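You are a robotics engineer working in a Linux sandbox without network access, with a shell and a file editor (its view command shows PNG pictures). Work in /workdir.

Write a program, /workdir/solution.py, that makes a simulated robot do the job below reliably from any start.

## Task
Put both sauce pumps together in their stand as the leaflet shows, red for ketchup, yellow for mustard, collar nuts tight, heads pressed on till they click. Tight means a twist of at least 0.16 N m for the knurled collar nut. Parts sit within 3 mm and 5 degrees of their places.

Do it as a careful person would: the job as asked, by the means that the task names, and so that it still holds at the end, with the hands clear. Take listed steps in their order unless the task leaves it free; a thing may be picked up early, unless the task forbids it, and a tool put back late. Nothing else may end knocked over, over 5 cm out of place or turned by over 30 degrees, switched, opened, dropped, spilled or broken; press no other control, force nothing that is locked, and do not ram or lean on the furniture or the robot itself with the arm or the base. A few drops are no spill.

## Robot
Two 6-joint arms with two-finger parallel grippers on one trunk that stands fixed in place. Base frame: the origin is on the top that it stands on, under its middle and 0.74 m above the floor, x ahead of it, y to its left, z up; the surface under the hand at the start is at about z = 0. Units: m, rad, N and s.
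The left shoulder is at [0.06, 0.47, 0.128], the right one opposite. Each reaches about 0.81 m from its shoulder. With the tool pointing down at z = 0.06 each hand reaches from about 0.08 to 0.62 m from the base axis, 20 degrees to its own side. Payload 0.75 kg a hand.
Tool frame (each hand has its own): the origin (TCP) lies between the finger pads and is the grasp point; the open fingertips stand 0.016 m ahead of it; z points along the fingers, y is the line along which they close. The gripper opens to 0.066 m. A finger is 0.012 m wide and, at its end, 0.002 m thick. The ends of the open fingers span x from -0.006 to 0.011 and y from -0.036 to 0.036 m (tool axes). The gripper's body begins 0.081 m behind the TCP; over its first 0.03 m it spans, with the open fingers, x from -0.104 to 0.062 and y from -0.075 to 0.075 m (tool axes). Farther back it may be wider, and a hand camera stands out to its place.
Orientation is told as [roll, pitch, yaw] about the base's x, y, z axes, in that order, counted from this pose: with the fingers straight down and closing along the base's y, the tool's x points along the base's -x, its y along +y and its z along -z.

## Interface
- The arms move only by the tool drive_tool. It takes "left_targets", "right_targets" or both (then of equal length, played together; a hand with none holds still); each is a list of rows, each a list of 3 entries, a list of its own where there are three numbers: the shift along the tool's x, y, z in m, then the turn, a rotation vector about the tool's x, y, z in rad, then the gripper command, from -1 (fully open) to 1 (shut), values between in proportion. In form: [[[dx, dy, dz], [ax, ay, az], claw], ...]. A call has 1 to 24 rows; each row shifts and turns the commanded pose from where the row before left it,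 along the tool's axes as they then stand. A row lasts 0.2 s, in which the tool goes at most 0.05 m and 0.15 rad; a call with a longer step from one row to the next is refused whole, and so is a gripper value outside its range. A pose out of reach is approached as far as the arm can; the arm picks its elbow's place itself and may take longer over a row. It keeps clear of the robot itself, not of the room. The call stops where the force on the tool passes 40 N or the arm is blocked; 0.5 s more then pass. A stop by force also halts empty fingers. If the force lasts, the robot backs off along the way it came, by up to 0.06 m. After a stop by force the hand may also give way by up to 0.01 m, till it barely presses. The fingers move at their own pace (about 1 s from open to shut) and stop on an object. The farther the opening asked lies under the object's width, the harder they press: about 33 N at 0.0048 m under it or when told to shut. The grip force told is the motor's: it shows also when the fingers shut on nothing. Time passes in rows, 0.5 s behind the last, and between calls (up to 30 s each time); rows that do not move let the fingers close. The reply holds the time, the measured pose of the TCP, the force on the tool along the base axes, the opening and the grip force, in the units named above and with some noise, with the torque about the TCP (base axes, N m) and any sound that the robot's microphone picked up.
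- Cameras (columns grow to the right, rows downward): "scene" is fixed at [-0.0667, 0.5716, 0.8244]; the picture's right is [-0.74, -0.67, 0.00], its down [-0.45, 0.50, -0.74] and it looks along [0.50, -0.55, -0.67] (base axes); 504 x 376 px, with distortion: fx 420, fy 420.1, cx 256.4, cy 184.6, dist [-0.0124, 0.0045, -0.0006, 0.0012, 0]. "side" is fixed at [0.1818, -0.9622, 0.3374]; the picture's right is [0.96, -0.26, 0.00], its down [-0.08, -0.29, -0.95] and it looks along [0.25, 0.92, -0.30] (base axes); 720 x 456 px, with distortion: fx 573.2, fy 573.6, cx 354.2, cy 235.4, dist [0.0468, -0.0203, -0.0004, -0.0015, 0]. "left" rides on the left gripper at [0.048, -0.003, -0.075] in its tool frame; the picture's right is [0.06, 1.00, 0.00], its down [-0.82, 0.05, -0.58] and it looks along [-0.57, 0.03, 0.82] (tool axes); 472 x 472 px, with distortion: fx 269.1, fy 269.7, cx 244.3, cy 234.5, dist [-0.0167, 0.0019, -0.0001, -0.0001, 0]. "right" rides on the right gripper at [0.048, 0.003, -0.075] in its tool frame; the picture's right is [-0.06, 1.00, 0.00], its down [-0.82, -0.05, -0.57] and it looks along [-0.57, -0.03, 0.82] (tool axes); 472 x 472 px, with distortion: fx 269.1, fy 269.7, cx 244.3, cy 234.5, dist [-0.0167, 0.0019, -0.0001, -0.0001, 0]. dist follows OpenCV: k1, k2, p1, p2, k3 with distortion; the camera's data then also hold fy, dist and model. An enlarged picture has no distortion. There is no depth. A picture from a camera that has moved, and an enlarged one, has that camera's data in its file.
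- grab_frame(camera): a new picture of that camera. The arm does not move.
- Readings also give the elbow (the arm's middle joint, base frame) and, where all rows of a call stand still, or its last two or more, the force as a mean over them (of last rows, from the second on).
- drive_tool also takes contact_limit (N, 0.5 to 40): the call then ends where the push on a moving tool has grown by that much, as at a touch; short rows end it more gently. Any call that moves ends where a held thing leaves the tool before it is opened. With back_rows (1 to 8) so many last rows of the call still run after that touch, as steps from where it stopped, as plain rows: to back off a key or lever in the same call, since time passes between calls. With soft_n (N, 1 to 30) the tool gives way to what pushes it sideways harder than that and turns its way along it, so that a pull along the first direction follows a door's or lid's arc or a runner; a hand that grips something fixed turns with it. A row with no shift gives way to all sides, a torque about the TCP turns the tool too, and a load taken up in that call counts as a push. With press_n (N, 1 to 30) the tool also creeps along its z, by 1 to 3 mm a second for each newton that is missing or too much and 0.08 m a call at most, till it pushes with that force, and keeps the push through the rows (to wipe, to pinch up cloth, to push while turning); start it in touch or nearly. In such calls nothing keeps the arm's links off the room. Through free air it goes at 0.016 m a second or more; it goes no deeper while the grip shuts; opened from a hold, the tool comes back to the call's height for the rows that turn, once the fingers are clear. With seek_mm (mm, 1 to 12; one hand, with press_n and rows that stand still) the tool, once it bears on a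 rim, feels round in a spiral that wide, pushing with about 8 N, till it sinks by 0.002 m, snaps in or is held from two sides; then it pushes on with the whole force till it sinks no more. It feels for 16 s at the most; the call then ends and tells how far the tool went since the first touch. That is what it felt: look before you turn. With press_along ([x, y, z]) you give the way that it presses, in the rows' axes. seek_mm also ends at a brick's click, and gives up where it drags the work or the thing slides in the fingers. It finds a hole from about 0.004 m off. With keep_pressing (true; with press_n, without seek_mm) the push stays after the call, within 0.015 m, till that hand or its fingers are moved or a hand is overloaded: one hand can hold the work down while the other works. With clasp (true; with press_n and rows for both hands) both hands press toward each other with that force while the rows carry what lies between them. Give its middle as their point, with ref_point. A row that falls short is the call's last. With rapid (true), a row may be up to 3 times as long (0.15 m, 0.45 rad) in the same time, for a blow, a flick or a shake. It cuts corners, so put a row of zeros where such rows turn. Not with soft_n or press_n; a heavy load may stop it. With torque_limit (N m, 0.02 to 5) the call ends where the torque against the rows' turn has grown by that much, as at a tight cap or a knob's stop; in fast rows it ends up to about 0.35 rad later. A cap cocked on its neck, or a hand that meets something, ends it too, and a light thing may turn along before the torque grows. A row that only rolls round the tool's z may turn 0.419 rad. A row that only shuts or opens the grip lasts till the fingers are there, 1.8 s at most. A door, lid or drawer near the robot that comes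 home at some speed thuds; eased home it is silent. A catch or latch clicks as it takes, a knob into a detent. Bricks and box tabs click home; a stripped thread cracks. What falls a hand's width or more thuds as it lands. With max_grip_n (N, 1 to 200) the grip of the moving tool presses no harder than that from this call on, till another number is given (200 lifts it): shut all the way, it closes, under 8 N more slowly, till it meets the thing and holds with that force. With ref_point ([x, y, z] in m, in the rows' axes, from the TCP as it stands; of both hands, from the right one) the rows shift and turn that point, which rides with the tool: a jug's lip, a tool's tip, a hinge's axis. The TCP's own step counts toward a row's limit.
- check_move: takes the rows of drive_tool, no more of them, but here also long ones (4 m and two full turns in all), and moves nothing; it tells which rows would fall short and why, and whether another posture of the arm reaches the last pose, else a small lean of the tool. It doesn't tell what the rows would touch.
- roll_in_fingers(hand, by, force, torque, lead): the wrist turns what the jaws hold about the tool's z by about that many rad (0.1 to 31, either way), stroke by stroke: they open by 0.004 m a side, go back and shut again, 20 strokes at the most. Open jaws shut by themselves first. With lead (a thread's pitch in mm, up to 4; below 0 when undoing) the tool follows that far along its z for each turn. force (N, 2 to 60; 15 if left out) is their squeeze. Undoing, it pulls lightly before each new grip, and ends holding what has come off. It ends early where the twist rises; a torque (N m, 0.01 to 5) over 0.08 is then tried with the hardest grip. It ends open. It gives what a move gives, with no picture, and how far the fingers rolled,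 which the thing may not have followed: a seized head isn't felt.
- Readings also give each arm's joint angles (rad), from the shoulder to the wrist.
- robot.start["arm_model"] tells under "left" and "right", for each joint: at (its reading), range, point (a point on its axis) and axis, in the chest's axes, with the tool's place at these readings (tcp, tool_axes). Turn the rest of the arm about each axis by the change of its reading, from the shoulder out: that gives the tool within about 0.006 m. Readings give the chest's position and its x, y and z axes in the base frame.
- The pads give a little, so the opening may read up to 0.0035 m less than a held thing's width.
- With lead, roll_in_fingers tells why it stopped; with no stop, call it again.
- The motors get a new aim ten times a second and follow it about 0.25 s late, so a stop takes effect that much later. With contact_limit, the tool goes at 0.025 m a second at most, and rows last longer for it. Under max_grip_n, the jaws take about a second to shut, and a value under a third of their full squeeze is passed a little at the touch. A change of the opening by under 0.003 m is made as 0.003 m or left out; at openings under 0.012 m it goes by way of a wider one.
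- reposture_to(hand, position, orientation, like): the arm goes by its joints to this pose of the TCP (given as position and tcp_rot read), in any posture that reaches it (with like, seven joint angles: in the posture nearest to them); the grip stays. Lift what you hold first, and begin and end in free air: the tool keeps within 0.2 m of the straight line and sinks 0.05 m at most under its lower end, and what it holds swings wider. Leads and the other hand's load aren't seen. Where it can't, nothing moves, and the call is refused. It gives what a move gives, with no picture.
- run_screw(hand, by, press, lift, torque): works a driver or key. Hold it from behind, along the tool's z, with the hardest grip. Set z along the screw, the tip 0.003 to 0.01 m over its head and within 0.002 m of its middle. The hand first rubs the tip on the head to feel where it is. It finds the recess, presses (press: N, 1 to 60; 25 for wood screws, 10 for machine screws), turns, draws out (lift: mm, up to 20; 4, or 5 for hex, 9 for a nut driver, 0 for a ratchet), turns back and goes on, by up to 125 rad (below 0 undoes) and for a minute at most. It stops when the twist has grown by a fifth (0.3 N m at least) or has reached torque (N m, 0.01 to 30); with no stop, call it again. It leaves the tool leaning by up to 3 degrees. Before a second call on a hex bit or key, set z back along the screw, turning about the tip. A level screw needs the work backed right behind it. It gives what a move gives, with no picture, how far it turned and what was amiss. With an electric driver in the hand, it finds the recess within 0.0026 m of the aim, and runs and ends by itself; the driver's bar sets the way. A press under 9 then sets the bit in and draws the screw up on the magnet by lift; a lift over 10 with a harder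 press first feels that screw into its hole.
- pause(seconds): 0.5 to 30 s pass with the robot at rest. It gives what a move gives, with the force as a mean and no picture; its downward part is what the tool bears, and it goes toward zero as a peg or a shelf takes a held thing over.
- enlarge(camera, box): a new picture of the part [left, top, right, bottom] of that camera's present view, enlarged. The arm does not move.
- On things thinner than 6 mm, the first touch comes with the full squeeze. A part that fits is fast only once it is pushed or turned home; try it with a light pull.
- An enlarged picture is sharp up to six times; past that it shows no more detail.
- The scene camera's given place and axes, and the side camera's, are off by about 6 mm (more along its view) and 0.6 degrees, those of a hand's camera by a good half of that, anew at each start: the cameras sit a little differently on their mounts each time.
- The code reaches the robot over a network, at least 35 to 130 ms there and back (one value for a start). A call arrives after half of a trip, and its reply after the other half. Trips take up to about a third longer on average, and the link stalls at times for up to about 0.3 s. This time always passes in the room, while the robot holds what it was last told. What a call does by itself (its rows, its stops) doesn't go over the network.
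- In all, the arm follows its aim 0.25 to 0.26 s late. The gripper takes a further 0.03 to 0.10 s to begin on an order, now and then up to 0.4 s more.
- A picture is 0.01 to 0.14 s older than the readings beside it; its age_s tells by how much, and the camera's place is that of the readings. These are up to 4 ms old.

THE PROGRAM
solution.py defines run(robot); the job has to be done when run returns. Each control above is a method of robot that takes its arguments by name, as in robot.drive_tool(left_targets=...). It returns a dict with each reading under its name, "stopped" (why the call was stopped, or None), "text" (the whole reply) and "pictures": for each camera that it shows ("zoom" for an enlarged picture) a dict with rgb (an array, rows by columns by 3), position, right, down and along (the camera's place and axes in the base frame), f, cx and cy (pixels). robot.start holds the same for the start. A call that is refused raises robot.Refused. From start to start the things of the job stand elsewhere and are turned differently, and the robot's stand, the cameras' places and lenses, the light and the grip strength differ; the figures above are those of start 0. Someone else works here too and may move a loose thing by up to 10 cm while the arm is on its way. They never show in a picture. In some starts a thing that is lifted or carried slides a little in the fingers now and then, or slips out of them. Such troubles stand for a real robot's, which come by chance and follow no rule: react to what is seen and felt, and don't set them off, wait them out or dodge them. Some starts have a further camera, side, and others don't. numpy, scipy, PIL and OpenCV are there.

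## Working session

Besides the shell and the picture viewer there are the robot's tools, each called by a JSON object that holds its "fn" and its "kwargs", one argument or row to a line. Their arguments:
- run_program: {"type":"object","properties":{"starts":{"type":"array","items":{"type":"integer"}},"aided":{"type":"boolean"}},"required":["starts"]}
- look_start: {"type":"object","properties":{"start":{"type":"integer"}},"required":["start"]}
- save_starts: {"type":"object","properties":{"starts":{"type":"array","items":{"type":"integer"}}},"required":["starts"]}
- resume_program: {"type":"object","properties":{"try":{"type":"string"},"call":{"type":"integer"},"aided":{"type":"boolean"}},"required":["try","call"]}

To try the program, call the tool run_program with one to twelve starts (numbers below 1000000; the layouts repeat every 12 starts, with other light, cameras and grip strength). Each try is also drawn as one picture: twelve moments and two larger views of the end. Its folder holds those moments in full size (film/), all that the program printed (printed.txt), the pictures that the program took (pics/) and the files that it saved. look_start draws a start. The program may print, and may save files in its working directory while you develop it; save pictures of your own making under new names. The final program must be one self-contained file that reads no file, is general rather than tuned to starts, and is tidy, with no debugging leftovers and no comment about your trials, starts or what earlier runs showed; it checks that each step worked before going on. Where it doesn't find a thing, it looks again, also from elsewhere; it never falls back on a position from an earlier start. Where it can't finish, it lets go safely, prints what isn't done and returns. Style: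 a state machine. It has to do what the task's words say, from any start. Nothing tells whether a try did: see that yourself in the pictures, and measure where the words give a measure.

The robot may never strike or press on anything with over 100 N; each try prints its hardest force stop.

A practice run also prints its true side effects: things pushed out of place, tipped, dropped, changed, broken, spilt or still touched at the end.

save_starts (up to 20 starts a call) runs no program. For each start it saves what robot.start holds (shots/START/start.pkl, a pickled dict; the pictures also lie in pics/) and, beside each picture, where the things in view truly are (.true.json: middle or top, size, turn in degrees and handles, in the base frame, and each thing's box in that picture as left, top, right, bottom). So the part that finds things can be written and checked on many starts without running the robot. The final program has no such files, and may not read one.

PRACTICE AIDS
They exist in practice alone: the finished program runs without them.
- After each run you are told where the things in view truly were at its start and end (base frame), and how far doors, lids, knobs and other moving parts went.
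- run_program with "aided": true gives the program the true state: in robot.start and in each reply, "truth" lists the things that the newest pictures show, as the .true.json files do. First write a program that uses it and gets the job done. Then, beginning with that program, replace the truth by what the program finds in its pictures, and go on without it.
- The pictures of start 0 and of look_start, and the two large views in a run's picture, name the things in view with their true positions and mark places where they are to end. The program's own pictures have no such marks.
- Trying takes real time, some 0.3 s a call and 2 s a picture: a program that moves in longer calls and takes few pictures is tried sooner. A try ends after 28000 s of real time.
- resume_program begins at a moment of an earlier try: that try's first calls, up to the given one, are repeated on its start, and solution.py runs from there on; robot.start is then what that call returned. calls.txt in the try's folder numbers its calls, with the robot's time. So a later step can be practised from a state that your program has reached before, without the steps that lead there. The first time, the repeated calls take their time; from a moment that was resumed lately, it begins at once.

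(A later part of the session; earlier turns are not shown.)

{"fn": "run_program", "kwargs": {
  "starts": [0],
  "aided": true
}}

```text
start 0: the program ran to its end; ended at 2 s after 7 calls; force stops 0; side effects: none; picture: runs/002_start0/film.png
truly, at the start (base frame, m): pump stand middle [0.375, -0.144, 0.021], turned -85.0 degrees; sauce jar middle [0.378, 0.032, 0.04], turned -84.0 degrees; jar lid middle [0.213, 0.03, 0.014], turned -100.0 degrees; pump barrel middle [0.508, 0.196, 0.057], turned -85.0 degrees; valve ball middle [0.52, 0.056, 0.022], turned -85.0 degrees; pump spring middle [0.512, 0.146, 0.033], turned -85.0 degrees; red piston middle [0.516, 0.1, 0.049], turned -85.0 degrees; sauce jar middle [0.391, -0.323, 0.04], turned -77.0 degrees; jar lid middle [0.191, -0.341, 0.014], turned -76.0 degrees; pump barrel middle [0.502, -0.486, 0.057], turned -89.0 degrees; valve ball middle [0.498, -0.346, 0.022], turned -89.0 degrees; pump spring middle [0.501, -0.436, 0.033], turned -89.0 degrees; yellow piston middle [0.5, -0.39, 0.049], turned -89.0 degrees; knurled collar nut middle [0.366, 0.139, 0.013], turned -64.0 degrees; red pump head middle [0.2, 0.165, 0.012], turned -80.0 degrees; knurled collar nut middle [0.365, -0.489, 0.013], turned -108.0 degrees
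truly, at the end (base frame, m): pump stand middle [0.375, -0.144, 0.021], turned -85.0 degrees; sauce jar middle [0.378, 0.032, 0.04], turned -84.0 degrees; jar lid middle [0.213, 0.03, 0.014], turned -100.0 degrees; pump barrel middle [0.508, 0.196, 0.057], turned -85.0 degrees; valve ball middle [0.52, 0.056, 0.022], turned -85.0 degrees; pump spring middle [0.512, 0.146, 0.033], turned -85.0 degrees; red piston middle [0.516, 0.1, 0.049], turned -85.0 degrees; sauce jar middle [0.391, -0.323, 0.04], turned -77.0 degrees; jar lid middle [0.191, -0.341, 0.014], turned -76.0 degrees; pump barrel middle [0.502, -0.486, 0.057], turned -89.0 degrees; valve ball middle [0.498, -0.346, 0.022], turned -89.0 degrees; pump spring middle [0.501, -0.436, 0.033], turned -89.0 degrees; yellow piston middle [0.5, -0.39, 0.049], turned -89.0 degrees; knurled collar nut middle [0.366, 0.139, 0.013], turned -64.0 degrees; red pump head middle [0.2, 0.165, 0.012], turned -80.0 degrees; knurled collar nut middle [0.365, -0.489, 0.013], turned -108.0 degrees
, 0.109]}, {'name': 'valve ball', 'centre': [0.52, 0.056, 0.022], 'size': [0.014, 0.014, 0.014], 'yaw': -85.0, 'tilt': 0, 'foot_top_z': [0.015, 0.029]}, {'name': 'pump spring', 'centre': [0.512, 0.146, 0.033], 'size': [0.02, 0.019, 0.056], 'yaw': -85.0, 'tilt': 0, 'foot_top_z': [0.005, 0.061]}, {'name': 'red piston', 'centre': [0.516, 0.1, 0.049], 'size': [0.021, 0.021, 0.088], 'yaw': -85.0, 'tilt': 0, 'foot_top_z': [0.005, 0.093]}, {'name': 'sauce jar', 'centre': [0.391, -0.323, 0.04], 'size': [0.075, 0.075, 0.08], 'yaw': -77.0, 'tilt': 0, 'foot_top_z': [0.0, 0.08]}, {'name': 'jar lid', 'centre': [0.191, -0.341, 0.014], 'size': [0.08, 0.08, 0.027], 'yaw': -76.0, 'tilt': 0, 'foot_top_z': [0.0, 0.027]}, {'name': 'pump barrel', 'centre':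 [0.502, -0.486, 0.057], 'size': [0.035, 0.033, 0.104], 'yaw': -89.0, 'tilt': 0, 'foot_top_z': [0.005, 0.109]}, {'name': 'valve ball', 'centre': [0.498, -0.346, 0.022], 'size': [0.014, 0.014, 0.014], 'yaw': -89.0, 'tilt': 0, 'foot_top_z': [0.015, 0.029]}, {'name': 'pump spring', 'centre': [0.501, -0.436, 0.033], 'size': [0.02, 0.019, 0.056], 'yaw': -89.0, 'tilt': 0, 'foot_top_z': [0.005, 0.061]}, {'name': 'yellow piston', 'centre': [0.5, -0.39, 0.049], 'size': [0.021, 0.021, 0.088], 'yaw': -89.0, 'tilt': 0, 'foot_top_z': [0.005, 0.093]}, {'name': 'knurled collar nut', 'centre': [0.366, 0.139, 0.013], 'size': [0.046, 0.046, 0.026], 'yaw': -64.0, 'tilt': 0, 'foot_top_z': [0.0, 0.026]}, {'name': 'red pump head', 'centre': [0.2, 0.165, 0.012], 'size': [0.032, 0.075, 0.024], 'yaw': -80.0, 'tilt': 0, 'foot_top_z': [0.0, 0.024]}, {'name': 'knurled collar nut', 'centre': [0.365, -0.489, 0.013], 'size': [0.046, 0.046, 0.026], 'yaw': -108.0, 'tilt': 0, 'foot_top_z': [0.0, 0.026]}]}
t: 2.5
left_position: [0.3962, 0.4692, 0.265]
left_tcp_rot: [0.002, 0.014, 0.0]
left_force: [-1.6, 0.7, -1.1]
left_mean force: [-1.94, 0.05, -1.47]
left_moment: [0.05, -0.15, 0.02]
left_grip_width: 0.0659
left_grip_force: 0.1
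left_joint angles: [0.003, -0.061, 0.0, 1.52, -0.002, 1.698, 0.002]
left_elbow: [0.101, 0.4699, 0.4309]
right_position: [0.2854, -0.3672, 0.2694]
right_tcp_rot: [-0.009, 0.011, 0.002]
right_force: [5.0, 2.5, 3.1]
right_mean force: [4.83, 2.66, 3.16]
right_moment: [-0.03, -0.01, 0.02]
right_grip_width: 0.0659
right_grip_force: 0.0
right_joint angles: [0.431, -0.349, 0.0, 1.791, -0.003, 1.716, 0.429]
right_elbow: [0.0168, -0.4901, 0.43]
chest position: [-0.0, -0.0002, 0.128]
chest axes: [[1.0, 0.0, 0.0], [0.0, 1.0, 0.0], [0.0, 0.0, 1.0]]
```

```bash
cd /workdir; ls -R runs/002_start0; cut -c1-600 runs/002_start0/printed.txt | head -120; cat runs/002_start0/calls.txt
```

```text
runs/002_start0:
calls.txt
film
film.png
pics
printed.txt
solution.py

runs/002_start0/film:
00_0s.png
01_0s.png
02_0s.png
03_0s.png
04_0s.png
05_0s.png
06_2s.png
07_2s.png
08_2s.png
09_2s.png
10_2s.png
11_2s.png

runs/002_start0/pics:
000_left.json
000_left.png
000_right.json
000_right.png
000_scene.json
000_scene.png
000_side.json
000_side.png
001_zoom.json
001_zoom.png
002_zoom.json
002_zoom.png
003_zoom.json
003_zoom.png
006_right.json
006_right.png
['Refused', 'start']
4.17 times; it has an f, cx and cy of its own
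dict_keys(['zoom'])
{'position': array([-0.0667,  0.5716,  0.8244]), 'right': array([-0.742 , -0.6704,  0.    ]), 'down': array([-0.4486,  0.4965, -0.7431]), 'along': array([ 0.4982, -0.5514, -0.6691]), 'f': 1751.2, 'cx': 529.7, 'cy': 520.4, 'age_s': 0.017, 'rgb': (376, 504, 3)}
{'position': array([ 0.2768, -0.4048,  0.3464]), 'right': array([ 0.0609,  0.9981, -0.0067]), 'down': array([ 0.8245, -0.0465,  0.564 ]), 'along': array([ 0.5626, -0.0399, -0.8257]), 'f': 520.2, 'cx': 125.8, 'cy': -13.2, 'age_s': 0.039, 'rgb': (472, 472, 3)}
{'position': array([ 0.1818, -0.9622,  0.3374]), 'right': array([ 0.9647, -0.2635,  0.    ]), 'down': array([-0.0801, -0.2931, -0.9527]), 'along': array([ 0.251 ,  0.9191, -0.3038]), 'f': 876.7, 'cx': 157.4, 'cy': 236.2, 'age_s': 0.032, 'rgb': (456, 720, 3)}
t: 1.2
left_position: [0.3962, 0.4692, 0.265]
left_tcp_rot: [0.002, 0.014, 0.0]
left_force: [-2.2, 0.0, -2.6]
left_moment: [0.03, -0.19, 0.05]
left_grip_width: 0.0659
left_grip_force: 0.0
left_joint angles: [0.003, -0.061, 0.0, 1.52, -0.002, 1.698, 0.002]
left_elbow: [0.101, 0.4699, 0.4309]
right_position: [0.2868, -0.3668, 0.2694]
right_tcp_rot: [-0.012, 0.011, 0.002]
right_force: [4.4, 2.3, 2.2]
right_moment: [0.07, -0.22, 0.03]
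right_grip_width: 0.0659
right_grip_force: 0.0
right_joint angles: [0.431, -0.344, 0.0, 1.785, -0.005, 1.716, 0.429]
right_elbow: [0.019, -0.4892, 0.431]
right joints allow a turn about the tool's z of: [2.618, -3.491]
chest position: [-0.0, -0.0002, 0.128]
chest axes: [[1.0, 0.0, 0.0], [0.0, 1.0, 0.0], [0.0, 0.0, 1.0]]
{'stopped': None, 't': 1.2, 'left_position': [0.3962, 0.4692, 0.265], 'left_tcp_rot': [0.002, 0.014, 0.0], 'left_force': [-2.2, 0.0, -2.6], 'left_moment': [0.03, -0.19, 0.05], 'left_grip_width': 0.0659, 'left_grip_force': 0.0, 'left_joint angles': [0.003, -0.061, 0.0, 1.52, -0.002, 1.698, 0.002], 'left_elbow': [0.101, 0.4699, 0.4309], 'right_position': [0.2868, -0.3668, 0.2694], 'right_tcp_rot': [-0.012, 0.011, 0.002], 'right_force': [4.4, 2.3, 2.2], 'right_moment': [0.07, -0.22, 0.03], 'right_grip_width': 0.0659, 'right_grip_force': 0.0, 'right_joint angles': [0.431, -0.344, 0.0, 1.785, -0.00
dict_keys([])
{'stopped': None, 'text': 'right hand would fall short: row 2 (row 2: joint 5 at its end (1 is at the shoulder); short by 0.523 m and 0.0 rad; no clear posture reaches the last pose from here)', 'right hand would fall short': 'row 2 (row 2: joint 5 at its end (1 is at the shoulder); short by 0.523 m and 0.0 rad; no clear posture reaches the last pose from here)', 'truth': [{'name': 'pump stand', 'centre': [0.375, -0.144, 0.021], 'size': [0.224, 0.131, 0.041], 'yaw': -85.0, 'tilt': 0, 'foot_top_z': [0.0, 0.041]}, {'name': 'sauce jar', 'centre': [0.378, 0.032, 0.04], 'size': [0.075, 0.075, 0.08]
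taken
{'stopped': None, 'taken': '', 'truth': [{'name': 'pump stand', 'centre': [0.375, -0.144, 0.021], 'size': [0.224, 0.131, 0.041], 'yaw': -85.0, 'tilt': 0, 'foot_top_z': [0.0, 0.041]}, {'name': 'sauce jar', 'centre': [0.378, 0.032, 0.04], 'size': [0.075, 0.075, 0.08], 'yaw': -84.0, 'tilt': 0, 'foot_top_z': [0.0, 0.08]}, {'name': 'jar lid', 'centre': [0.213, 0.03, 0.014], 'size': [0.08, 0.08, 0.027], 'yaw': -100.0, 'tilt': 0, 'foot_top_z': [0.0, 0.027]}, {'name': 'pump barrel', 'centre': [0.508, 0.196, 0.057], 'size': [0.035, 0.033, 0.104], 'yaw': -85.0, 'tilt': 0, 'foot_top_z': [0.005, 0.109]}, 
t: 2.5
left_position: [0.3962, 0.4692, 0.265]
left_tcp_rot: [0.002, 0.014, 0.0]
left_force: [-1.6, 0.7, -1.1]
left_mean force: [-1.94, 0.05, -1.47]
left_moment: [0.05, -0.15, 0.02]
left_grip_width: 0.0659
left_grip_force: 0.1
left_joint angles: [0.003, -0.061, 0.0, 1.52, -0.002, 1.698, 0.002]
left_elbow: [0.101, 0.4699, 0.4309]
right_position: [0.2854, -0.3672, 0.2694]
right_tcp_rot: [-0.009, 0.011, 0.002]
right_force: [5.0, 2.5, 3.1]
right_mean force: [4.83, 2.66, 3.16]
right_moment: [-0.03, -0.01, 0.02]
right_grip_width: 0.0659
right_grip_force: 0.0
right_joint angles: [0.431, -0.349, 0.0, 1.791, -0.003, 1.716, 0.429]
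right_elbow: [0.0168, -0.4901, 0.43]
chest position: [-0.0, -0.0002, 0.128]
chest axes: [[1.0, 0.0, 0.0], [0.0, 1.0, 0.0], [0.0, 0.0, 1.0]]
1 0.1 s enlarge
2 0.2 s enlarge
3 0.2 s enlarge
4 1.2 s drive_tool
5 1.3 s check_move
6 1.4 s grab_frame
7 2.5 s pause
```

```bash
cd /workdir; python3 -c "
from PIL import Image
a=Image.open('runs/002_start0/pics/002_zoom.png').rotate(180).resize((944,944),Image.LANCZOS); b=Image.open('runs/002_start0/pics/003_zoom.png').resize((1440,912),Image.LANCZOS)
a.save('v/a.png'); b.save('v/b.png')"
```

```text
(no output)
```

View /workdir/v/a.png

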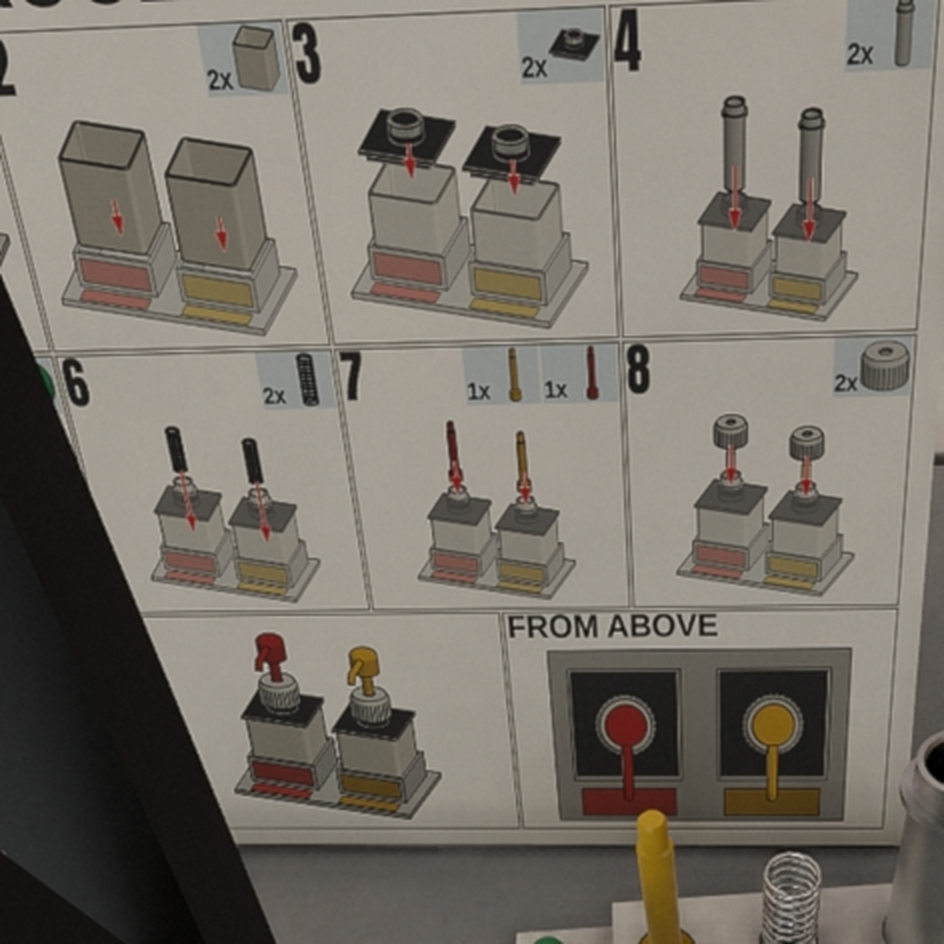

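View /workdir/v/b.png

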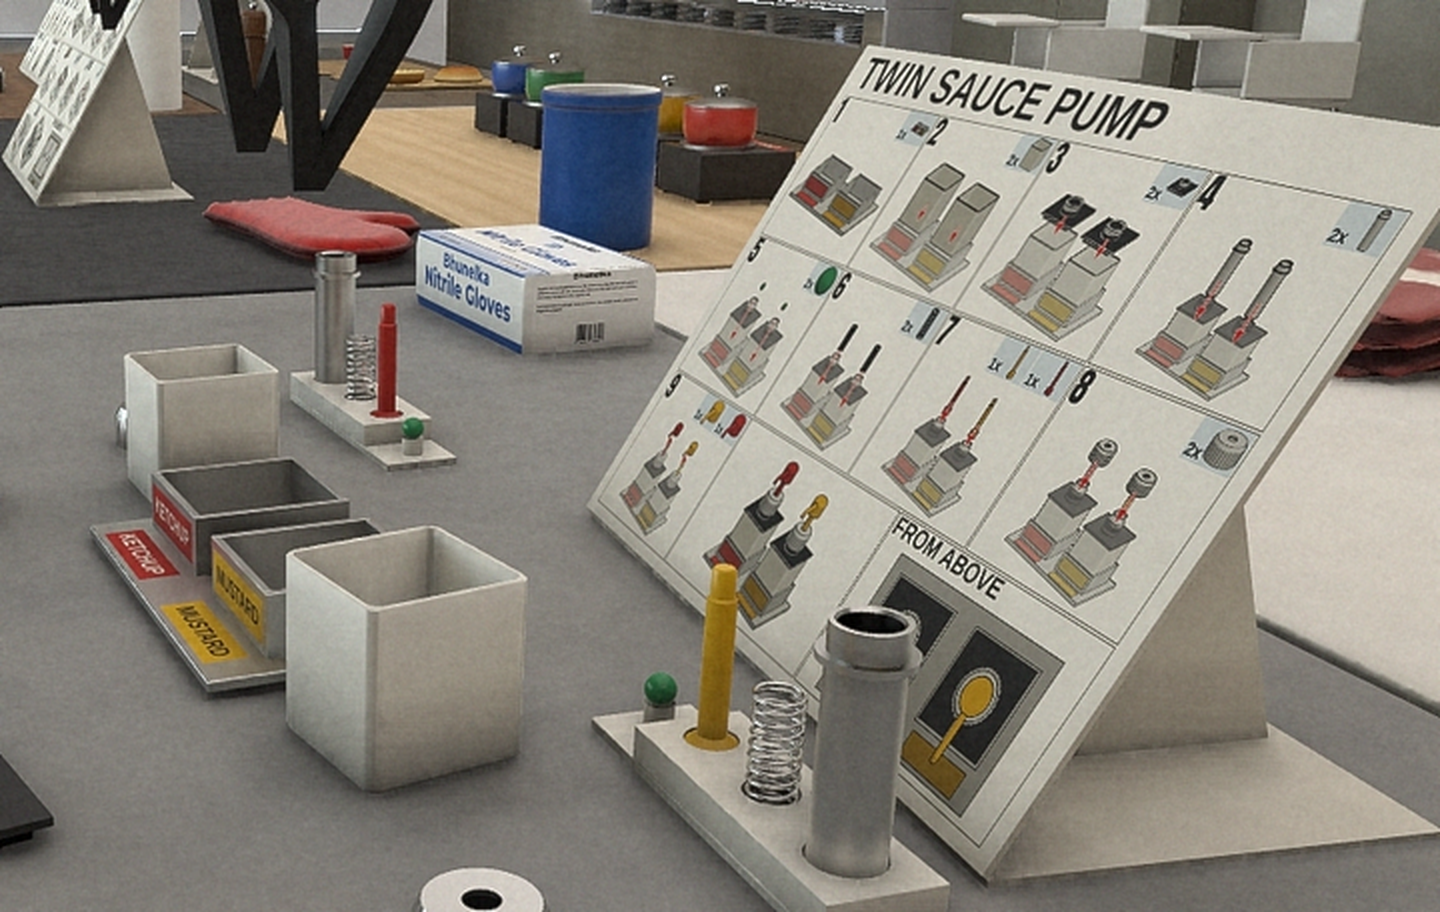

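```bash
cd /workdir
cat > solution.py <<'EOF'
import numpy as np, time
from PIL import Image
def proj(p,X):
    d=np.array(X)-p['position']; z=d@p['along']
    return p['cx']+p['f']*(d@p['right'])/z, p['cy']+p['f']*(d@p['down'])/z
def run(robot):
    P=robot.start['pictures']
    for X,w in [((0.502,-0.486,0.057),160),((0.5,-0.38,0.049),130),((0.365,-0.489,0.013),100),((0.24,-0.50,0.013),120),((0.191,-0.341,0.014),120),((0.375,-0.144,0.021),150),((0.391,-0.323,0.04),160),((0.3235,-0.4075,0.33),300)]:
        u,v=proj(P['side'],X); h=w*456/720
        robot.enlarge(camera='side', box=[int(u-w/2),int(v-h/2),int(u+w/2),int(v+h/2)])
    robot.enlarge(camera='scene', box=[330,0,480,112])
    robot.enlarge(camera='scene', box=[0,150,180,285])
    robot.enlarge(camera='scene', box=[265,160,370,240])
EOF
```

```text
(no output)
```

{"fn": "run_program", "kwargs": {
  "starts": [0]
}}

```text
start 0: the program crashed; ended at 1 s after 8 calls; force stops 0; side effects: none; picture: runs/003_start0/film.png
truly, at the start (base frame, m): pump stand middle [0.375, -0.144, 0.021], turned -85.0 degrees; sauce jar middle [0.378, 0.032, 0.04], turned -84.0 degrees; jar lid middle [0.213, 0.03, 0.014], turned -100.0 degrees; pump barrel middle [0.508, 0.196, 0.057], turned -85.0 degrees; valve ball middle [0.52, 0.056, 0.022], turned -85.0 degrees; pump spring middle [0.512, 0.146, 0.033], turned -85.0 degrees; red piston middle [0.516, 0.1, 0.049], turned -85.0 degrees; sauce jar middle [0.391, -0.323, 0.04], turned -77.0 degrees; jar lid middle [0.191, -0.341, 0.014], turned -76.0 degrees; pump barrel middle [0.502, -0.486, 0.057], turned -89.0 degrees; valve ball middle [0.498, -0.346, 0.022], turned -89.0 degrees; pump spring middle [0.501, -0.436, 0.033], turned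 -89.0 degrees; yellow piston middle [0.5, -0.39, 0.049], turned -89.0 degrees; knurled collar nut middle [0.366, 0.139, 0.013], turned -64.0 degrees; red pump head middle [0.2, 0.165, 0.012], turned -80.0 degrees; knurled collar nut middle [0.365, -0.489, 0.013], turned -108.0 degrees
truly, at the end (base frame, m): pump stand middle [0.375, -0.144, 0.021], turned -85.0 degrees; sauce jar middle [0.378, 0.032, 0.04], turned -84.0 degrees; jar lid middle [0.213, 0.03, 0.014], turned -100.0 degrees; pump barrel middle [0.508, 0.196, 0.057], turned -85.0 degrees; valve ball middle [0.52, 0.056, 0.022], turned -85.0 degrees; pump spring middle [0.512, 0.146, 0.033], turned -85.0 degrees; red piston middle [0.516, 0.1, 0.049], turned -85.0 degrees; sauce jar middle [0.391, -0.323, 0.04], turned -77.0 degrees; jar lid middle [0.191, -0.341, 0.014], turned -76.0 degrees; pump barrel middle [0.502, -0.486, 0.057], turned -89.0 degrees; valve ball middle [0.498, -0.346, 0.022], turned -89.0 degrees; pump spring middle [0.501, -0.436, 0.033], turned -89.0 degrees; yellow piston middle [0.5, -0.39, 0.049], turned -89.0 degrees; knurled collar nut middle [0.366, 0.139, 0.013], turned -64.0 degrees; red pump head middle [0.2, 0.165, 0.012], turned -80.0 degrees; knurled collar nut middle [0.365, -0.489, 0.013], turned -108.0 degrees
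Traceback (most recent call last):
  File "solution.py", line 10, in run
    robot.enlarge(camera='side', box=[int(u-w/2),int(v-h/2),int(u+w/2),int(v+h/2)])
    ~~~~~~~~~~~~~^^^^^^^^^^^^^^^^^^^^^^^^^^^^^^^^^^^^^^^^^^^^^^^^^^^^^^^^^^^^^^^^^^
Refused: -34 is not a number from 0 to 456
```

```bash
cd /workdir; cat > mont.py <<'EOF'
import sys
from PIL import Image, ImageDraw
def mont(files,out,cols=3,scale=1.0,label=True):
    ims=[Image.open(f).convert('RGB') if isinstance(f,str) else Image.fromarray(f) for f in files]
    ims=[i.resize((int(i.width*scale),int(i.height*scale)),Image.LANCZOS) for i in ims]
    W=max(i.width for i in ims);H=max(i.height for i in ims)
    rows=(len(ims)+cols-1)//cols
    o=Image.new('RGB',(W*min(cols,len(ims)),H*rows))
    for k,i in enumerate(ims):
        if label and isinstance(files[k],str): ImageDraw.Draw(i).text((3,3),files[k].split('/')[-1],fill=(0,255,255))
        o.paste(i,((k%cols)*W,(k//cols)*H))
    o.save(out)
if __name__=='__main__':
    mont(sys.argv[4:],sys.argv[1],int(sys.argv[2]),float(sys.argv[3]))
EOF
python3 mont.py v/a.png 2 1 runs/003_start0/pics/00[1-6]_zoom.png
```

```text
(no output)
```

View /workdir/v/a.png

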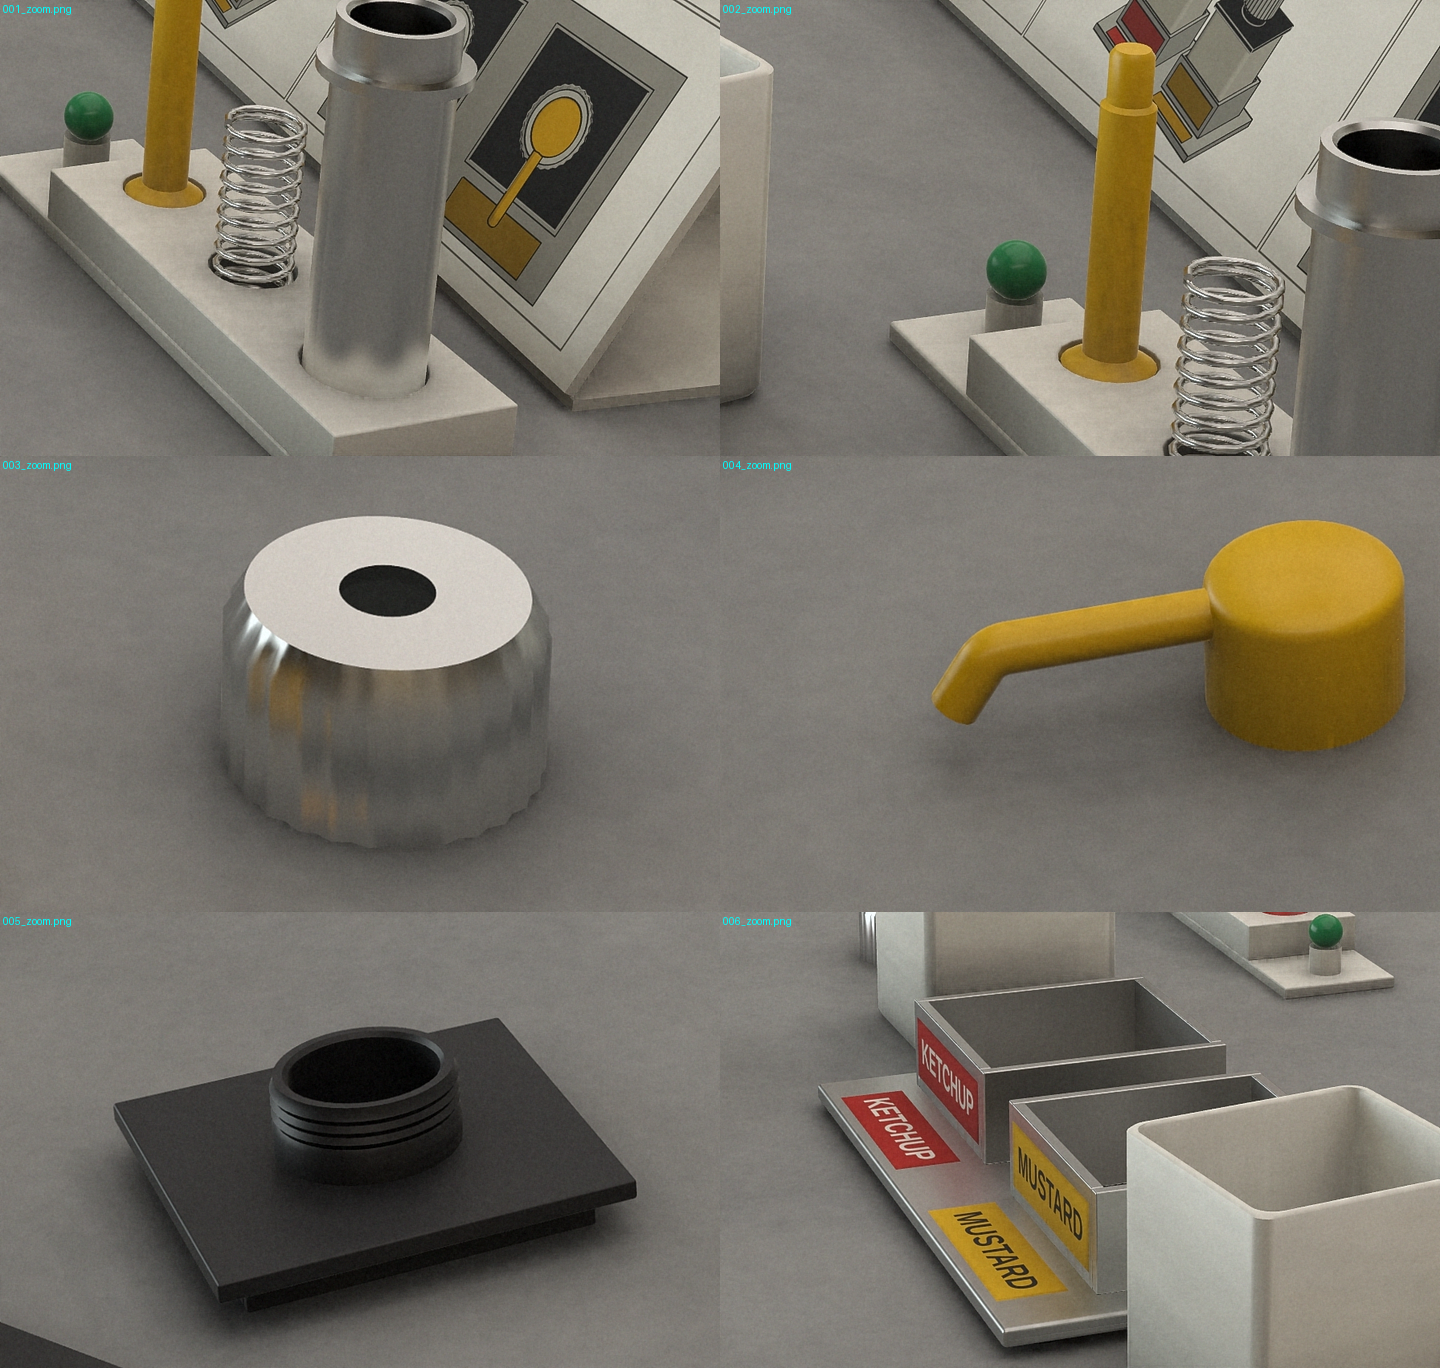

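```bash
cd /workdir; mkdir -p dev; cat > dev/xlib.py <<'EOF'
import numpy as np, pickle, time
from scipy.spatial.transform import Rotation as Rot
R0=np.diag([-1.,1,-1])
def rv(v): return Rot.from_rotvec(v).as_matrix()
def vr(R): return Rot.from_matrix(R).as_rotvec()
def rpy(a): return Rot.from_euler('xyz',a).as_matrix()@R0
def toolR(az,tilt=0,spin=0):
    return rv([0,0,az])@rv([0,-tilt,0])@R0@rv([0,0,spin])
class X:
    def __init__(s,robot):
        s.r=robot; s.last=robot.start; s.log=[]; s.grip={'left':-1,'right':-1}
        s.log.append(('start',{},robot.start))
    def call(s,name,**k):
        r=getattr(s.r,name)(**k)
        if 'left_position' in r: s.last=r
        s.log.append((name,k,r)); return r
    def pose(s,h): return np.array(s.last[h+'_position']), rpy(s.last[h+'_tcp_rot'])
    def rows(s,h,p0,Ra,p,R,step=0.04,ang=0.12):
        w=vr(Ra.T@R); n=max(1,int(np.ceil(max(np.linalg.norm(p-p0)/step,np.linalg.norm(w)/ang))))
        out=[]
        for i in range(n):
            Ri=Ra@rv(w*i/n); out.append([(Ri.T@(p-p0)/n).tolist(),(w/n).tolist(),s.grip[h]])
        return out
    def goto(s,h,p,R=None,step=0.04,**k):
        p0,Ra=s.pose(h); rows=s.rows(h,p0,Ra,np.array(p,float),Ra if R is None else R,step)
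        for i in range(0,len(rows),24): r=s.call('drive_tool',**{h+'_targets':rows[i:i+24]},**k)
        return r
    def rel(s,h,d,w=(0,0,0),n=1,hold=0,**k):
        p0,Ra=s.pose(h)
        return s.call('drive_tool',**{h+'_targets':[[(Ra.T@np.array(d,float)/n).tolist(),(Ra.T@np.array(w,float)/n).tolist(),s.grip[h]]]*n+[[[0,0,0],[0,0,0],s.grip[h]]]*hold},**k)
    def shot(s,h):
        r=s.call('grab_frame',camera=h); r['state']={k:v for k,v in s.last.items() if k not in('pictures','state')}; return r['pictures'][h]
    def zoom(s,h,box):
        r=s.call('enlarge',camera=h,box=[int(b) for b in box]); r['state']={k:v for k,v in s.last.items() if k not in('pictures','state')}; return r['pictures']['zoom']
    def save(s): pickle.dump(s.log,open('log.pkl','wb'))
    def say(s,h,tag=''):
        L=s.last; print(tag,L['t'],L[h+'_position'],L[h+'_tcp_rot'],L[h+'_force'],L[h+'_joint angles'],L['stopped'])
EOF
cat > dev/e1.py <<'EOF'
def run(robot):
    x=X(robot)
    try:
        h='right'; x.say(h,'start')
        for i in range(3): x.rel(h,[0,0,0]); x.say(h,'zero')
        for d in ([0.001,0,0],[-0.001,0,0],[0,0.001,0],[0,-0.001,0],[0,0,0.001],[0,0,-0.001]):
            for i in range(5): x.rel(h,d); x.say(h,str(d))
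        x.call('pause',seconds=2); x.say(h,'pause')
        T=np.array([0.375,-0.144,0.02])
        rng=np.random.default_rng(0)
        sh={'left':np.array([0.06,0.47]),'right':np.array([0.06,-0.47])}
        for h,poses in [('right',[(0.22,-0.25,0.28,0,0),(0.27,-0.22,0.2,0,0),(0.33,-0.17,0.16,0,0),(0.33,-0.17,0.16,0,0.6),(0.33,-0.17,0.16,0,-0.6),(0.33,-0.17,0.16,0,-1.4),(0.33,-0.17,0.16,0,1.4),(0.33,-0.17,0.16,0.4,0),(0.33,-0.17,0.16,0.8,0),(0.33,-0.17,0.16,0.4,0),(0.33,-0.17,0.16,0,0),(0.36,-0.09,0.16,0,0),(0.36,-0.09,0.24,0,0),(0.36,-0.09,0.16,0,0),(0.2,-0.1,0.2,0,0.8),(0.25,-0.3,0.15,0.3,0),(0.4,-0.3,0.2,0,-1.0),(0.25,-0.4,0.27,0,0)]),
                        ('left',[(0.25,0.15,0.28,0,0),(0.28,0.05,0.2,0,0),(0.32,-0.02,0.2,0.5,0),(0.36,-0.08,0.2,0.9,0),(0.38,-0.12,0.2,1.1,0),(0.36,-0.08,0.15,0.7,0),(0.32,-0.02,0.2,0.5,0),(0.2,0.0,0.2,0.2,0),(0.28,0.05,0.2,0,0),(0.25,0.15,0.28,0,0)])]:
            for (a,b,c,t,sp) in poses:
                az=np.arctan2(b-sh[h][1],a-sh[h][0])
                x.goto(h,[a,b,c],toolR(az,t,sp)); x.say(h,f'goto {a,b,c,t,sp}')
                x.call('pause',seconds=0.5); x.say(h,'   p')
                x.shot(h)
                if h=='left' and t>1:
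                    x.zoom('side',[200,0,500,190]); x.shot('scene'); x.shot('side')
    finally: x.save()
EOF
cat dev/xlib.py dev/e1.py > solution.py
```

```text
(no output)
```

{"fn": "run_program", "kwargs": {
  "starts": [0],
  "aided": true
}}

```text
start 0: the program ran to its end; ended at 111 s after 121 calls; force stops 0; side effects: none; picture: runs/004_start0/film.png
truly, at the start (base frame, m): pump stand middle [0.375, -0.144, 0.021], turned -85.0 degrees; sauce jar middle [0.378, 0.032, 0.04], turned -84.0 degrees; jar lid middle [0.213, 0.03, 0.014], turned -100.0 degrees; pump barrel middle [0.508, 0.196, 0.057], turned -85.0 degrees; valve ball middle [0.52, 0.056, 0.022], turned -85.0 degrees; pump spring middle [0.512, 0.146, 0.033], turned -85.0 degrees; red piston middle [0.516, 0.1, 0.049], turned -85.0 degrees; sauce jar middle [0.391, -0.323, 0.04], turned -77.0 degrees; jar lid middle [0.191, -0.341, 0.014], turned -76.0 degrees; pump barrel middle [0.502, -0.486, 0.057], turned -89.0 degrees; valve ball middle [0.498, -0.346, 0.022], turned -89.0 degrees; pump spring middle [0.501, -0.436, 0.033], turned -89.0 degrees; yellow piston middle [0.5, -0.39, 0.049], turned -89.0 degrees; knurled collar nut middle [0.366, 0.139, 0.013], turned -64.0 degrees; red pump head middle [0.2, 0.165, 0.012], turned -80.0 degrees; knurled collar nut middle [0.365, -0.489, 0.013], turned -108.0 degrees
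truly, at the end (base frame, m): pump stand middle [0.375, -0.144, 0.021], turned -85.0 degrees; sauce jar middle [0.378, 0.032, 0.04], turned -84.0 degrees; jar lid middle [0.213, 0.03, 0.014], turned -100.0 degrees; pump barrel middle [0.508, 0.196, 0.057], turned -85.0 degrees; valve ball middle [0.52, 0.056, 0.022], turned -85.0 degrees; pump spring middle [0.512, 0.146, 0.033], turned -85.0 degrees; red piston middle [0.516, 0.1, 0.049], turned -85.0 degrees; sauce jar middle [0.391, -0.323, 0.04], turned -77.0 degrees; jar lid middle [0.191, -0.341, 0.014], turned -76.0 degrees; pump barrel middle [0.502, -0.486, 0.057], turned -89.0 degrees; valve ball middle [0.498, -0.346, 0.022], turned -89.0 degrees; pump spring middle [0.501, -0.436, 0.033], turned -89.0 degrees; yellow piston middle [0.5, -0.39, 0.049], turned -89.0 degrees; knurled collar nut middle [0.366, 0.139, 0.013], turned -64.0 degrees; red pump head middle [0.2, 0.165, 0.012], turned -80.0 degrees; knurled collar nut middle [0.365, -0.489, 0.013], turned -108.0 degrees
 0.004, -1.091] [-3.4, 6.8, -1.4] [1.084, 0.405, 0.0, 1.105, -0.002, 1.635, -0.007] None
   p 90.7 [0.2813, 0.0525, 0.1994] [0.002, 0.0, -1.091] [-4.0, 7.5, -2.8] [1.084, 0.407, 0.0, 1.1, -0.002, 1.635, -0.007] None
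goto (0.32, -0.02, 0.2, 0.5, 0) 92.4 [0.3202, -0.0243, 0.1874] [0.002, -0.477, -1.091] [5.6, -10.1, 1.3] [1.086, 0.384, 0.0, 1.25, 0.0, 1.031, -0.005] None
   p 93.5 [0.3203, -0.0246, 0.1875] [0.002, -0.478, -1.091] [5.2, -10.4, 1.3] [1.086, 0.384, 0.0, 1.251, 0.0, 1.03, -0.005] None
goto (0.36, -0.08, 0.2, 0.9, 0) 94.9 [0.3558, -0.0791, 0.2164] [-0.004, -0.918, -1.07] [-0.9, 1.4, 1.8] [1.077, 0.387, 0.0, 1.335, -0.005, 0.501, 0.009] None
   p 96.0 [0.3559, -0.0793, 0.2163] [-0.003, -0.92, -1.07] [-1.8, 2.3, 0.9] [1.077, 0.389, 0.0, 1.335, -0.005, 0.499, 0.009] None
goto (0.38, -0.12, 0.2, 1.1, 0) 97.1 [0.3797, -0.1186, 0.1952] [-0.002, -1.087, -1.072] [-4.2, 6.2, 0.4] [1.072, 0.522, 0.0, 1.285, 0.007, 0.25, -0.007] None
   p 98.1 [0.3805, -0.1187, 0.1964] [-0.005, -1.093, -1.07] [-4.6, 6.9, 0.4] [1.072, 0.524, 0.0, 1.283, 0.016, 0.244, -0.016] None
goto (0.36, -0.08, 0.15, 0.7, 0) 99.8 [0.3606, -0.0803, 0.1507] [0.0, -0.711, -1.072] [-3.3, 5.7, -0.2] [1.07, 0.525, 0.0, 1.232, 0.002, 0.674, -0.003] None
   p 100.9 [0.3605, -0.0801, 0.1502] [0.0, -0.708, -1.072] [-3.2, 8.2, -0.2] [1.07, 0.525, 0.0, 1.232, 0.002, 0.675, -0.003] None
goto (0.32, -0.02, 0.2, 0.5, 0) 102.2 [0.3234, -0.021, 0.1892] [0.002, -0.49, -1.078] [3.9, -8.1, 0.3] [1.079, 0.37, 0.0, 1.271, -0.003, 1.011, 0.002] None
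   p 103.2 [0.323, -0.0202, 0.1884] [0.001, -0.485, -1.077] [4.4, -7.4, -0.4] [1.079, 0.37, 0.0, 1.271, -0.003, 1.016, 0.003] None
goto (0.2, 0.0, 0.2, 0.2, 0) 104.7 [0.1989, 0.0011, 0.1974] [0.009, -0.194, -1.288] [0.4, -1.1, -3.5] [1.286, 0.319, 0.0, 1.251, -0.009, 1.377, -0.002] None
   p 105.8 [0.1988, 0.0016, 0.1976] [0.009, -0.192, -1.288] [1.2, -2.2, -3.4] [1.286, 0.319, 0.0, 1.251, -0.009, 1.379, -0.002] None
goto (0.28, 0.05, 0.2, 0, 0) 107.0 [0.281, 0.0488, 0.2131] [-0.009, -0.03, -1.084] [-4.1, 7.5, -3.0] [1.084, 0.4, 0.0, 1.066, 0.009, 1.648, 0.0] None
   p 108.1 [0.2809, 0.0482, 0.2131] [-0.009, -0.028, -1.084] [-3.8, 8.8, -3.8] [1.084, 0.403, 0.0, 1.059, 0.009, 1.651, 0.0] None
goto (0.25, 0.15, 0.28, 0, 0) 109.6 [0.2502, 0.1455, 0.2759] [-0.006, 0.007, -1.037] [3.8, -7.2, 3.3] [1.037, 0.077, 0.0, 1.316, 0.005, 1.756, 0.0] None
   p 110.7 [0.25, 0.1459, 0.2755] [-0.005, 0.01, -1.039] [4.0, -7.0, 2.8] [1.037, 0.077, 0.0, 1.318, 0.005, 1.758, 0.0] None
```

```bash
cd /workdir; head -37 runs/004_start0/printed.txt | cut -c1-150; ls runs/004_start0 runs/004_start0/pics | grep -v json | tr '\n' ' '; python3 mont.py v/a.png 2 1 runs/004_start0/pics/*zoom.png runs/004_start0/pics/1*side.png runs/004_start0/pics/1*scene.png $(ls runs/004_start0/pics/1*left.png | head -3)
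```

```text
start 0.0 [0.3235, -0.4075, 0.2701] [-0.005, 0.012, 0.0] [-1.0, 0.4, -0.2] [0.236, -0.274, 0.0, 1.723, -0.002, 1.709, 0.234] None
zero 0.8 [0.3237, -0.4078, 0.2701] [-0.007, 0.012, 0.0] [-0.4, -0.3, -0.8] [0.236, -0.274, 0.0, 1.723, -0.003, 1.709, 0.234] None
zero 1.6 [0.3237, -0.4078, 0.2701] [-0.007, 0.012, 0.0] [0.3, -0.4, -0.2] [0.236, -0.274, 0.0, 1.723, -0.003, 1.709, 0.234] None
zero 2.4 [0.3237, -0.4078, 0.2701] [-0.007, 0.012, 0.0] [0.8, 0.0, -1.2] [0.236, -0.274, 0.0, 1.723, -0.003, 1.709, 0.234] None
[0.001, 0, 0] 3.1 [0.3236, -0.4077, 0.2701] [-0.007, 0.012, 0.0] [-1.5, -0.4, -1.0] [0.236, -0.274, 0.0, 1.723, -0.003, 1.709, 0.234] None
[0.001, 0, 0] 3.9 [0.3238, -0.4076, 0.2697] [-0.007, 0.014, 0.0] [-4.0, -1.2, -3.3] [0.236, -0.272, 0.0, 1.723, -0.003, 1.709, 0.234] None
[0.001, 0, 0] 4.7 [0.3243, -0.4075, 0.2694] [-0.007, 0.014, 0.0] [-4.1, -1.2, -4.1] [0.236, -0.271, 0.0, 1.721, -0.003, 1.709, 0.234] None
[0.001, 0, 0] 5.5 [0.3255, -0.4073, 0.2694] [-0.009, 0.016, 0.0] [-5.5, -0.5, -4.7] [0.236, -0.265, 0.0, 1.717, -0.003, 1.709, 0.234] None
[0.001, 0, 0] 6.2 [0.3261, -0.407, 0.2695] [-0.008, 0.018, 0.0] [-3.9, -0.5, -4.2] [0.236, -0.264, 0.0, 1.716, -0.003, 1.709, 0.234] None
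[-0.001, 0, 0] 7.0 [0.3261, -0.4069, 0.2695] [-0.008, 0.016, 0.0] [-1.8, -0.7, -1.5] [0.236, -0.264, 0.0, 1.716, -0.003, 1.709, 0.234] None
[-0.001, 0, 0] 7.8 [0.3261, -0.4069, 0.2695] [-0.008, 0.016, 0.0] [2.1, 0.9, 0.9] [0.236, -0.264, 0.0, 1.716, -0.003, 1.709, 0.234] None
[-0.001, 0, 0] 8.6 [0.3261, -0.4069, 0.2695] [-0.008, 0.016, 0.0] [2.0, 0.4, 1.4] [0.236, -0.264, 0.0, 1.716, -0.003, 1.709, 0.234] None
[-0.001, 0, 0] 9.4 [0.3261, -0.4069, 0.2695] [-0.008, 0.016, 0.0] [5.0, 0.6, 2.1] [0.236, -0.264, 0.0, 1.716, -0.003, 1.709, 0.234] None
[-0.001, 0, 0] 10.2 [0.3256, -0.4069, 0.2694] [-0.008, 0.016, 0.0] [5.8, 0.8, 3.4] [0.236, -0.265, 0.0, 1.717, -0.003, 1.709, 0.234] None
[0, 0.001, 0] 10.9 [0.3255, -0.4066, 0.2694] [-0.008, 0.016, 0.0] [5.8, 1.0, 2.7] [0.237, -0.265, 0.0, 1.717, -0.003, 1.709, 0.236] None
[0, 0.001, 0] 11.7 [0.3253, -0.4058, 0.2694] [-0.008, 0.016, 0.0] [3.4, 0.5, 1.9] [0.239, -0.265, 0.0, 1.717, -0.003, 1.709, 0.239] None
[0, 0.001, 0] 12.5 [0.325, -0.4052, 0.2693] [-0.008, 0.016, 0.0] [4.1, -0.1, 1.5] [0.243, -0.265, 0.0, 1.717, -0.003, 1.709, 0.243] None
[0, 0.001, 0] 13.3 [0.3252, -0.4045, 0.2693] [-0.008, 0.016, 0.0] [5.4, 0.7, 4.3] [0.246, -0.265, 0.0, 1.717, -0.003, 1.709, 0.244] None
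[0, 0.001, 0] 14.1 [0.3248, -0.4035, 0.2693] [-0.008, 0.016, 0.0] [3.3, 0.5, 1.8] [0.25, -0.265, 0.0, 1.717, -0.003, 1.709, 0.248] None
[0, -0.001, 0] 14.8 [0.3248, -0.4035, 0.2693] [-0.008, 0.016, 0.0] [3.1, 0.0, 2.2] [0.25, -0.265, 0.0, 1.717, -0.003, 1.709, 0.248] None
[0, -0.001, 0] 15.6 [0.3247, -0.4035, 0.2693] [-0.008, 0.016, 0.0] [3.2, 0.8, 1.8] [0.248, -0.265, 0.0, 1.717, -0.003, 1.709, 0.248] None
[0, -0.001, 0] 16.4 [0.3248, -0.4038, 0.2693] [-0.008, 0.016, 0.0] [5.0, 1.0, 3.0] [0.248, -0.265, 0.0, 1.717, -0.003, 1.709, 0.246] None
[0, -0.001, 0] 17.2 [0.3253, -0.4046, 0.2692] [-0.008, 0.016, 0.0] [3.9, 1.7, 2.2] [0.246, -0.265, 0.0, 1.717, -0.003, 1.709, 0.244] None
[0, -0.001, 0] 18.0 [0.3252, -0.4062, 0.2688] [-0.008, 0.018, 0.0] [4.4, 1.4, 3.8] [0.239, -0.265, 0.0, 1.719, -0.003, 1.709, 0.237] None
[0, 0, 0.001] 18.8 [0.3252, -0.4062, 0.2688] [-0.008, 0.018, 0.0] [3.8, 1.5, 0.8] [0.239, -0.265, 0.0, 1.719, -0.003, 1.709, 0.237] None
[0, 0, 0.001] 19.5 [0.3251, -0.4063, 0.2688] [-0.008, 0.018, 0.0] [2.9, 0.5, -0.8] [0.239, -0.265, 0.0, 1.719, -0.003, 1.709, 0.237] None
[0, 0, 0.001] 20.3 [0.3244, -0.4064, 0.2688] [-0.009, 0.021, 0.0] [0.8, 0.4, -3.0] [0.239, -0.265, 0.0, 1.719, -0.003, 1.712, 0.237] None
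[0, 0, 0.001] 21.1 [0.3237, -0.4065, 0.2685] [-0.01, 0.024, 0.0] [0.2, -0.4, -4.2] [0.239, -0.265, 0.0, 1.719, -0.003, 1.716, 0.237] None
[0, 0, 0.001] 21.9 [0.3241, -0.4068, 0.2702] [-0.01, 0.023, 0.0] [-1.0, -0.3, -3.1] [0.237, -0.265, 0.0, 1.714, -0.003, 1.719, 0.237] None
[0, 0, -0.001] 22.7 [0.3241, -0.4068, 0.2703] [-0.01, 0.023, 0.0] [0.5, -0.2, -2.8] [0.237, -0.265, 0.0, 1.714, -0.003, 1.719, 0.237] None
[0, 0, -0.001] 23.4 [0.3241, -0.4068, 0.2703] [-0.01, 0.023, 0.0] [1.8, 0.0, -1.1] [0.237, -0.265, 0.0, 1.714, -0.003, 1.719, 0.237] None
[0, 0, -0.001] 24.2 [0.3242, -0.4068, 0.2703] [-0.01, 0.023, 0.0] [2.9, 1.0, 0.8] [0.237, -0.265, 0.0, 1.714, -0.003, 1.717, 0.237] None
[0, 0, -0.001] 25.0 [0.3248, -0.4068, 0.2699] [-0.009, 0.019, 0.0] [3.1, 1.1, 2.9] [0.237, -0.265, 0.0, 1.714, -0.003, 1.716, 0.237] None
[0, 0, -0.001] 25.8 [0.3249, -0.4065, 0.2695] [-0.009, 0.019, 0.0] [5.9, 1.8, 3.4] [0.237, -0.267, 0.0, 1.717, -0.003, 1.712, 0.237] None
pause 28.4 [0.3249, -0.4065, 0.2695] [-0.009, 0.019, 0.0] [5.3, 1.5, 3.8] [0.237, -0.267, 0.0, 1.717, -0.003, 1.712, 0.237] None
goto (0.22, -0.25, 0.28, 0, 0) 30.5 [0.2168, -0.2537, 0.2791] [-0.007, -0.003, 0.941] [-2.2, -3.2, -4.8] [0.949, -0.293, 0.0, 1.709, -0.007, 1.724, 0.
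   p 31.6 [0.2168, -0.2536, 0.2792] [-0.007, -0.003, 0.943] [-2.0, -3.3, -4.6] [0.949, -0.293, 0.0, 1.709, -0.007, 1.724, 0.005] None
runs/004_start0: calls.txt film film.png log.pkl pics printed.txt solution.py  runs/004_start0/pics: 000_left.png 000_right.png 000_scene.png 000_side.png 042_right.png 046_right.png 049_right.png 053_right.png 056_right.png 060_right.png 064_right.png 068_right.png 071_right.png 075_right.png 078_right.png 081_right.png 085_right.png 088_right.png 092_right.png 095_right.png 099_right.png 102_right.png 106_left.png 109_left.png 113_left.png 116_left.png 120_left.png 121_zoom.png 122_scene.png 123_side.png 126_left.png 129_left.png 133_left.png 136_left.png 140_left.png 
```

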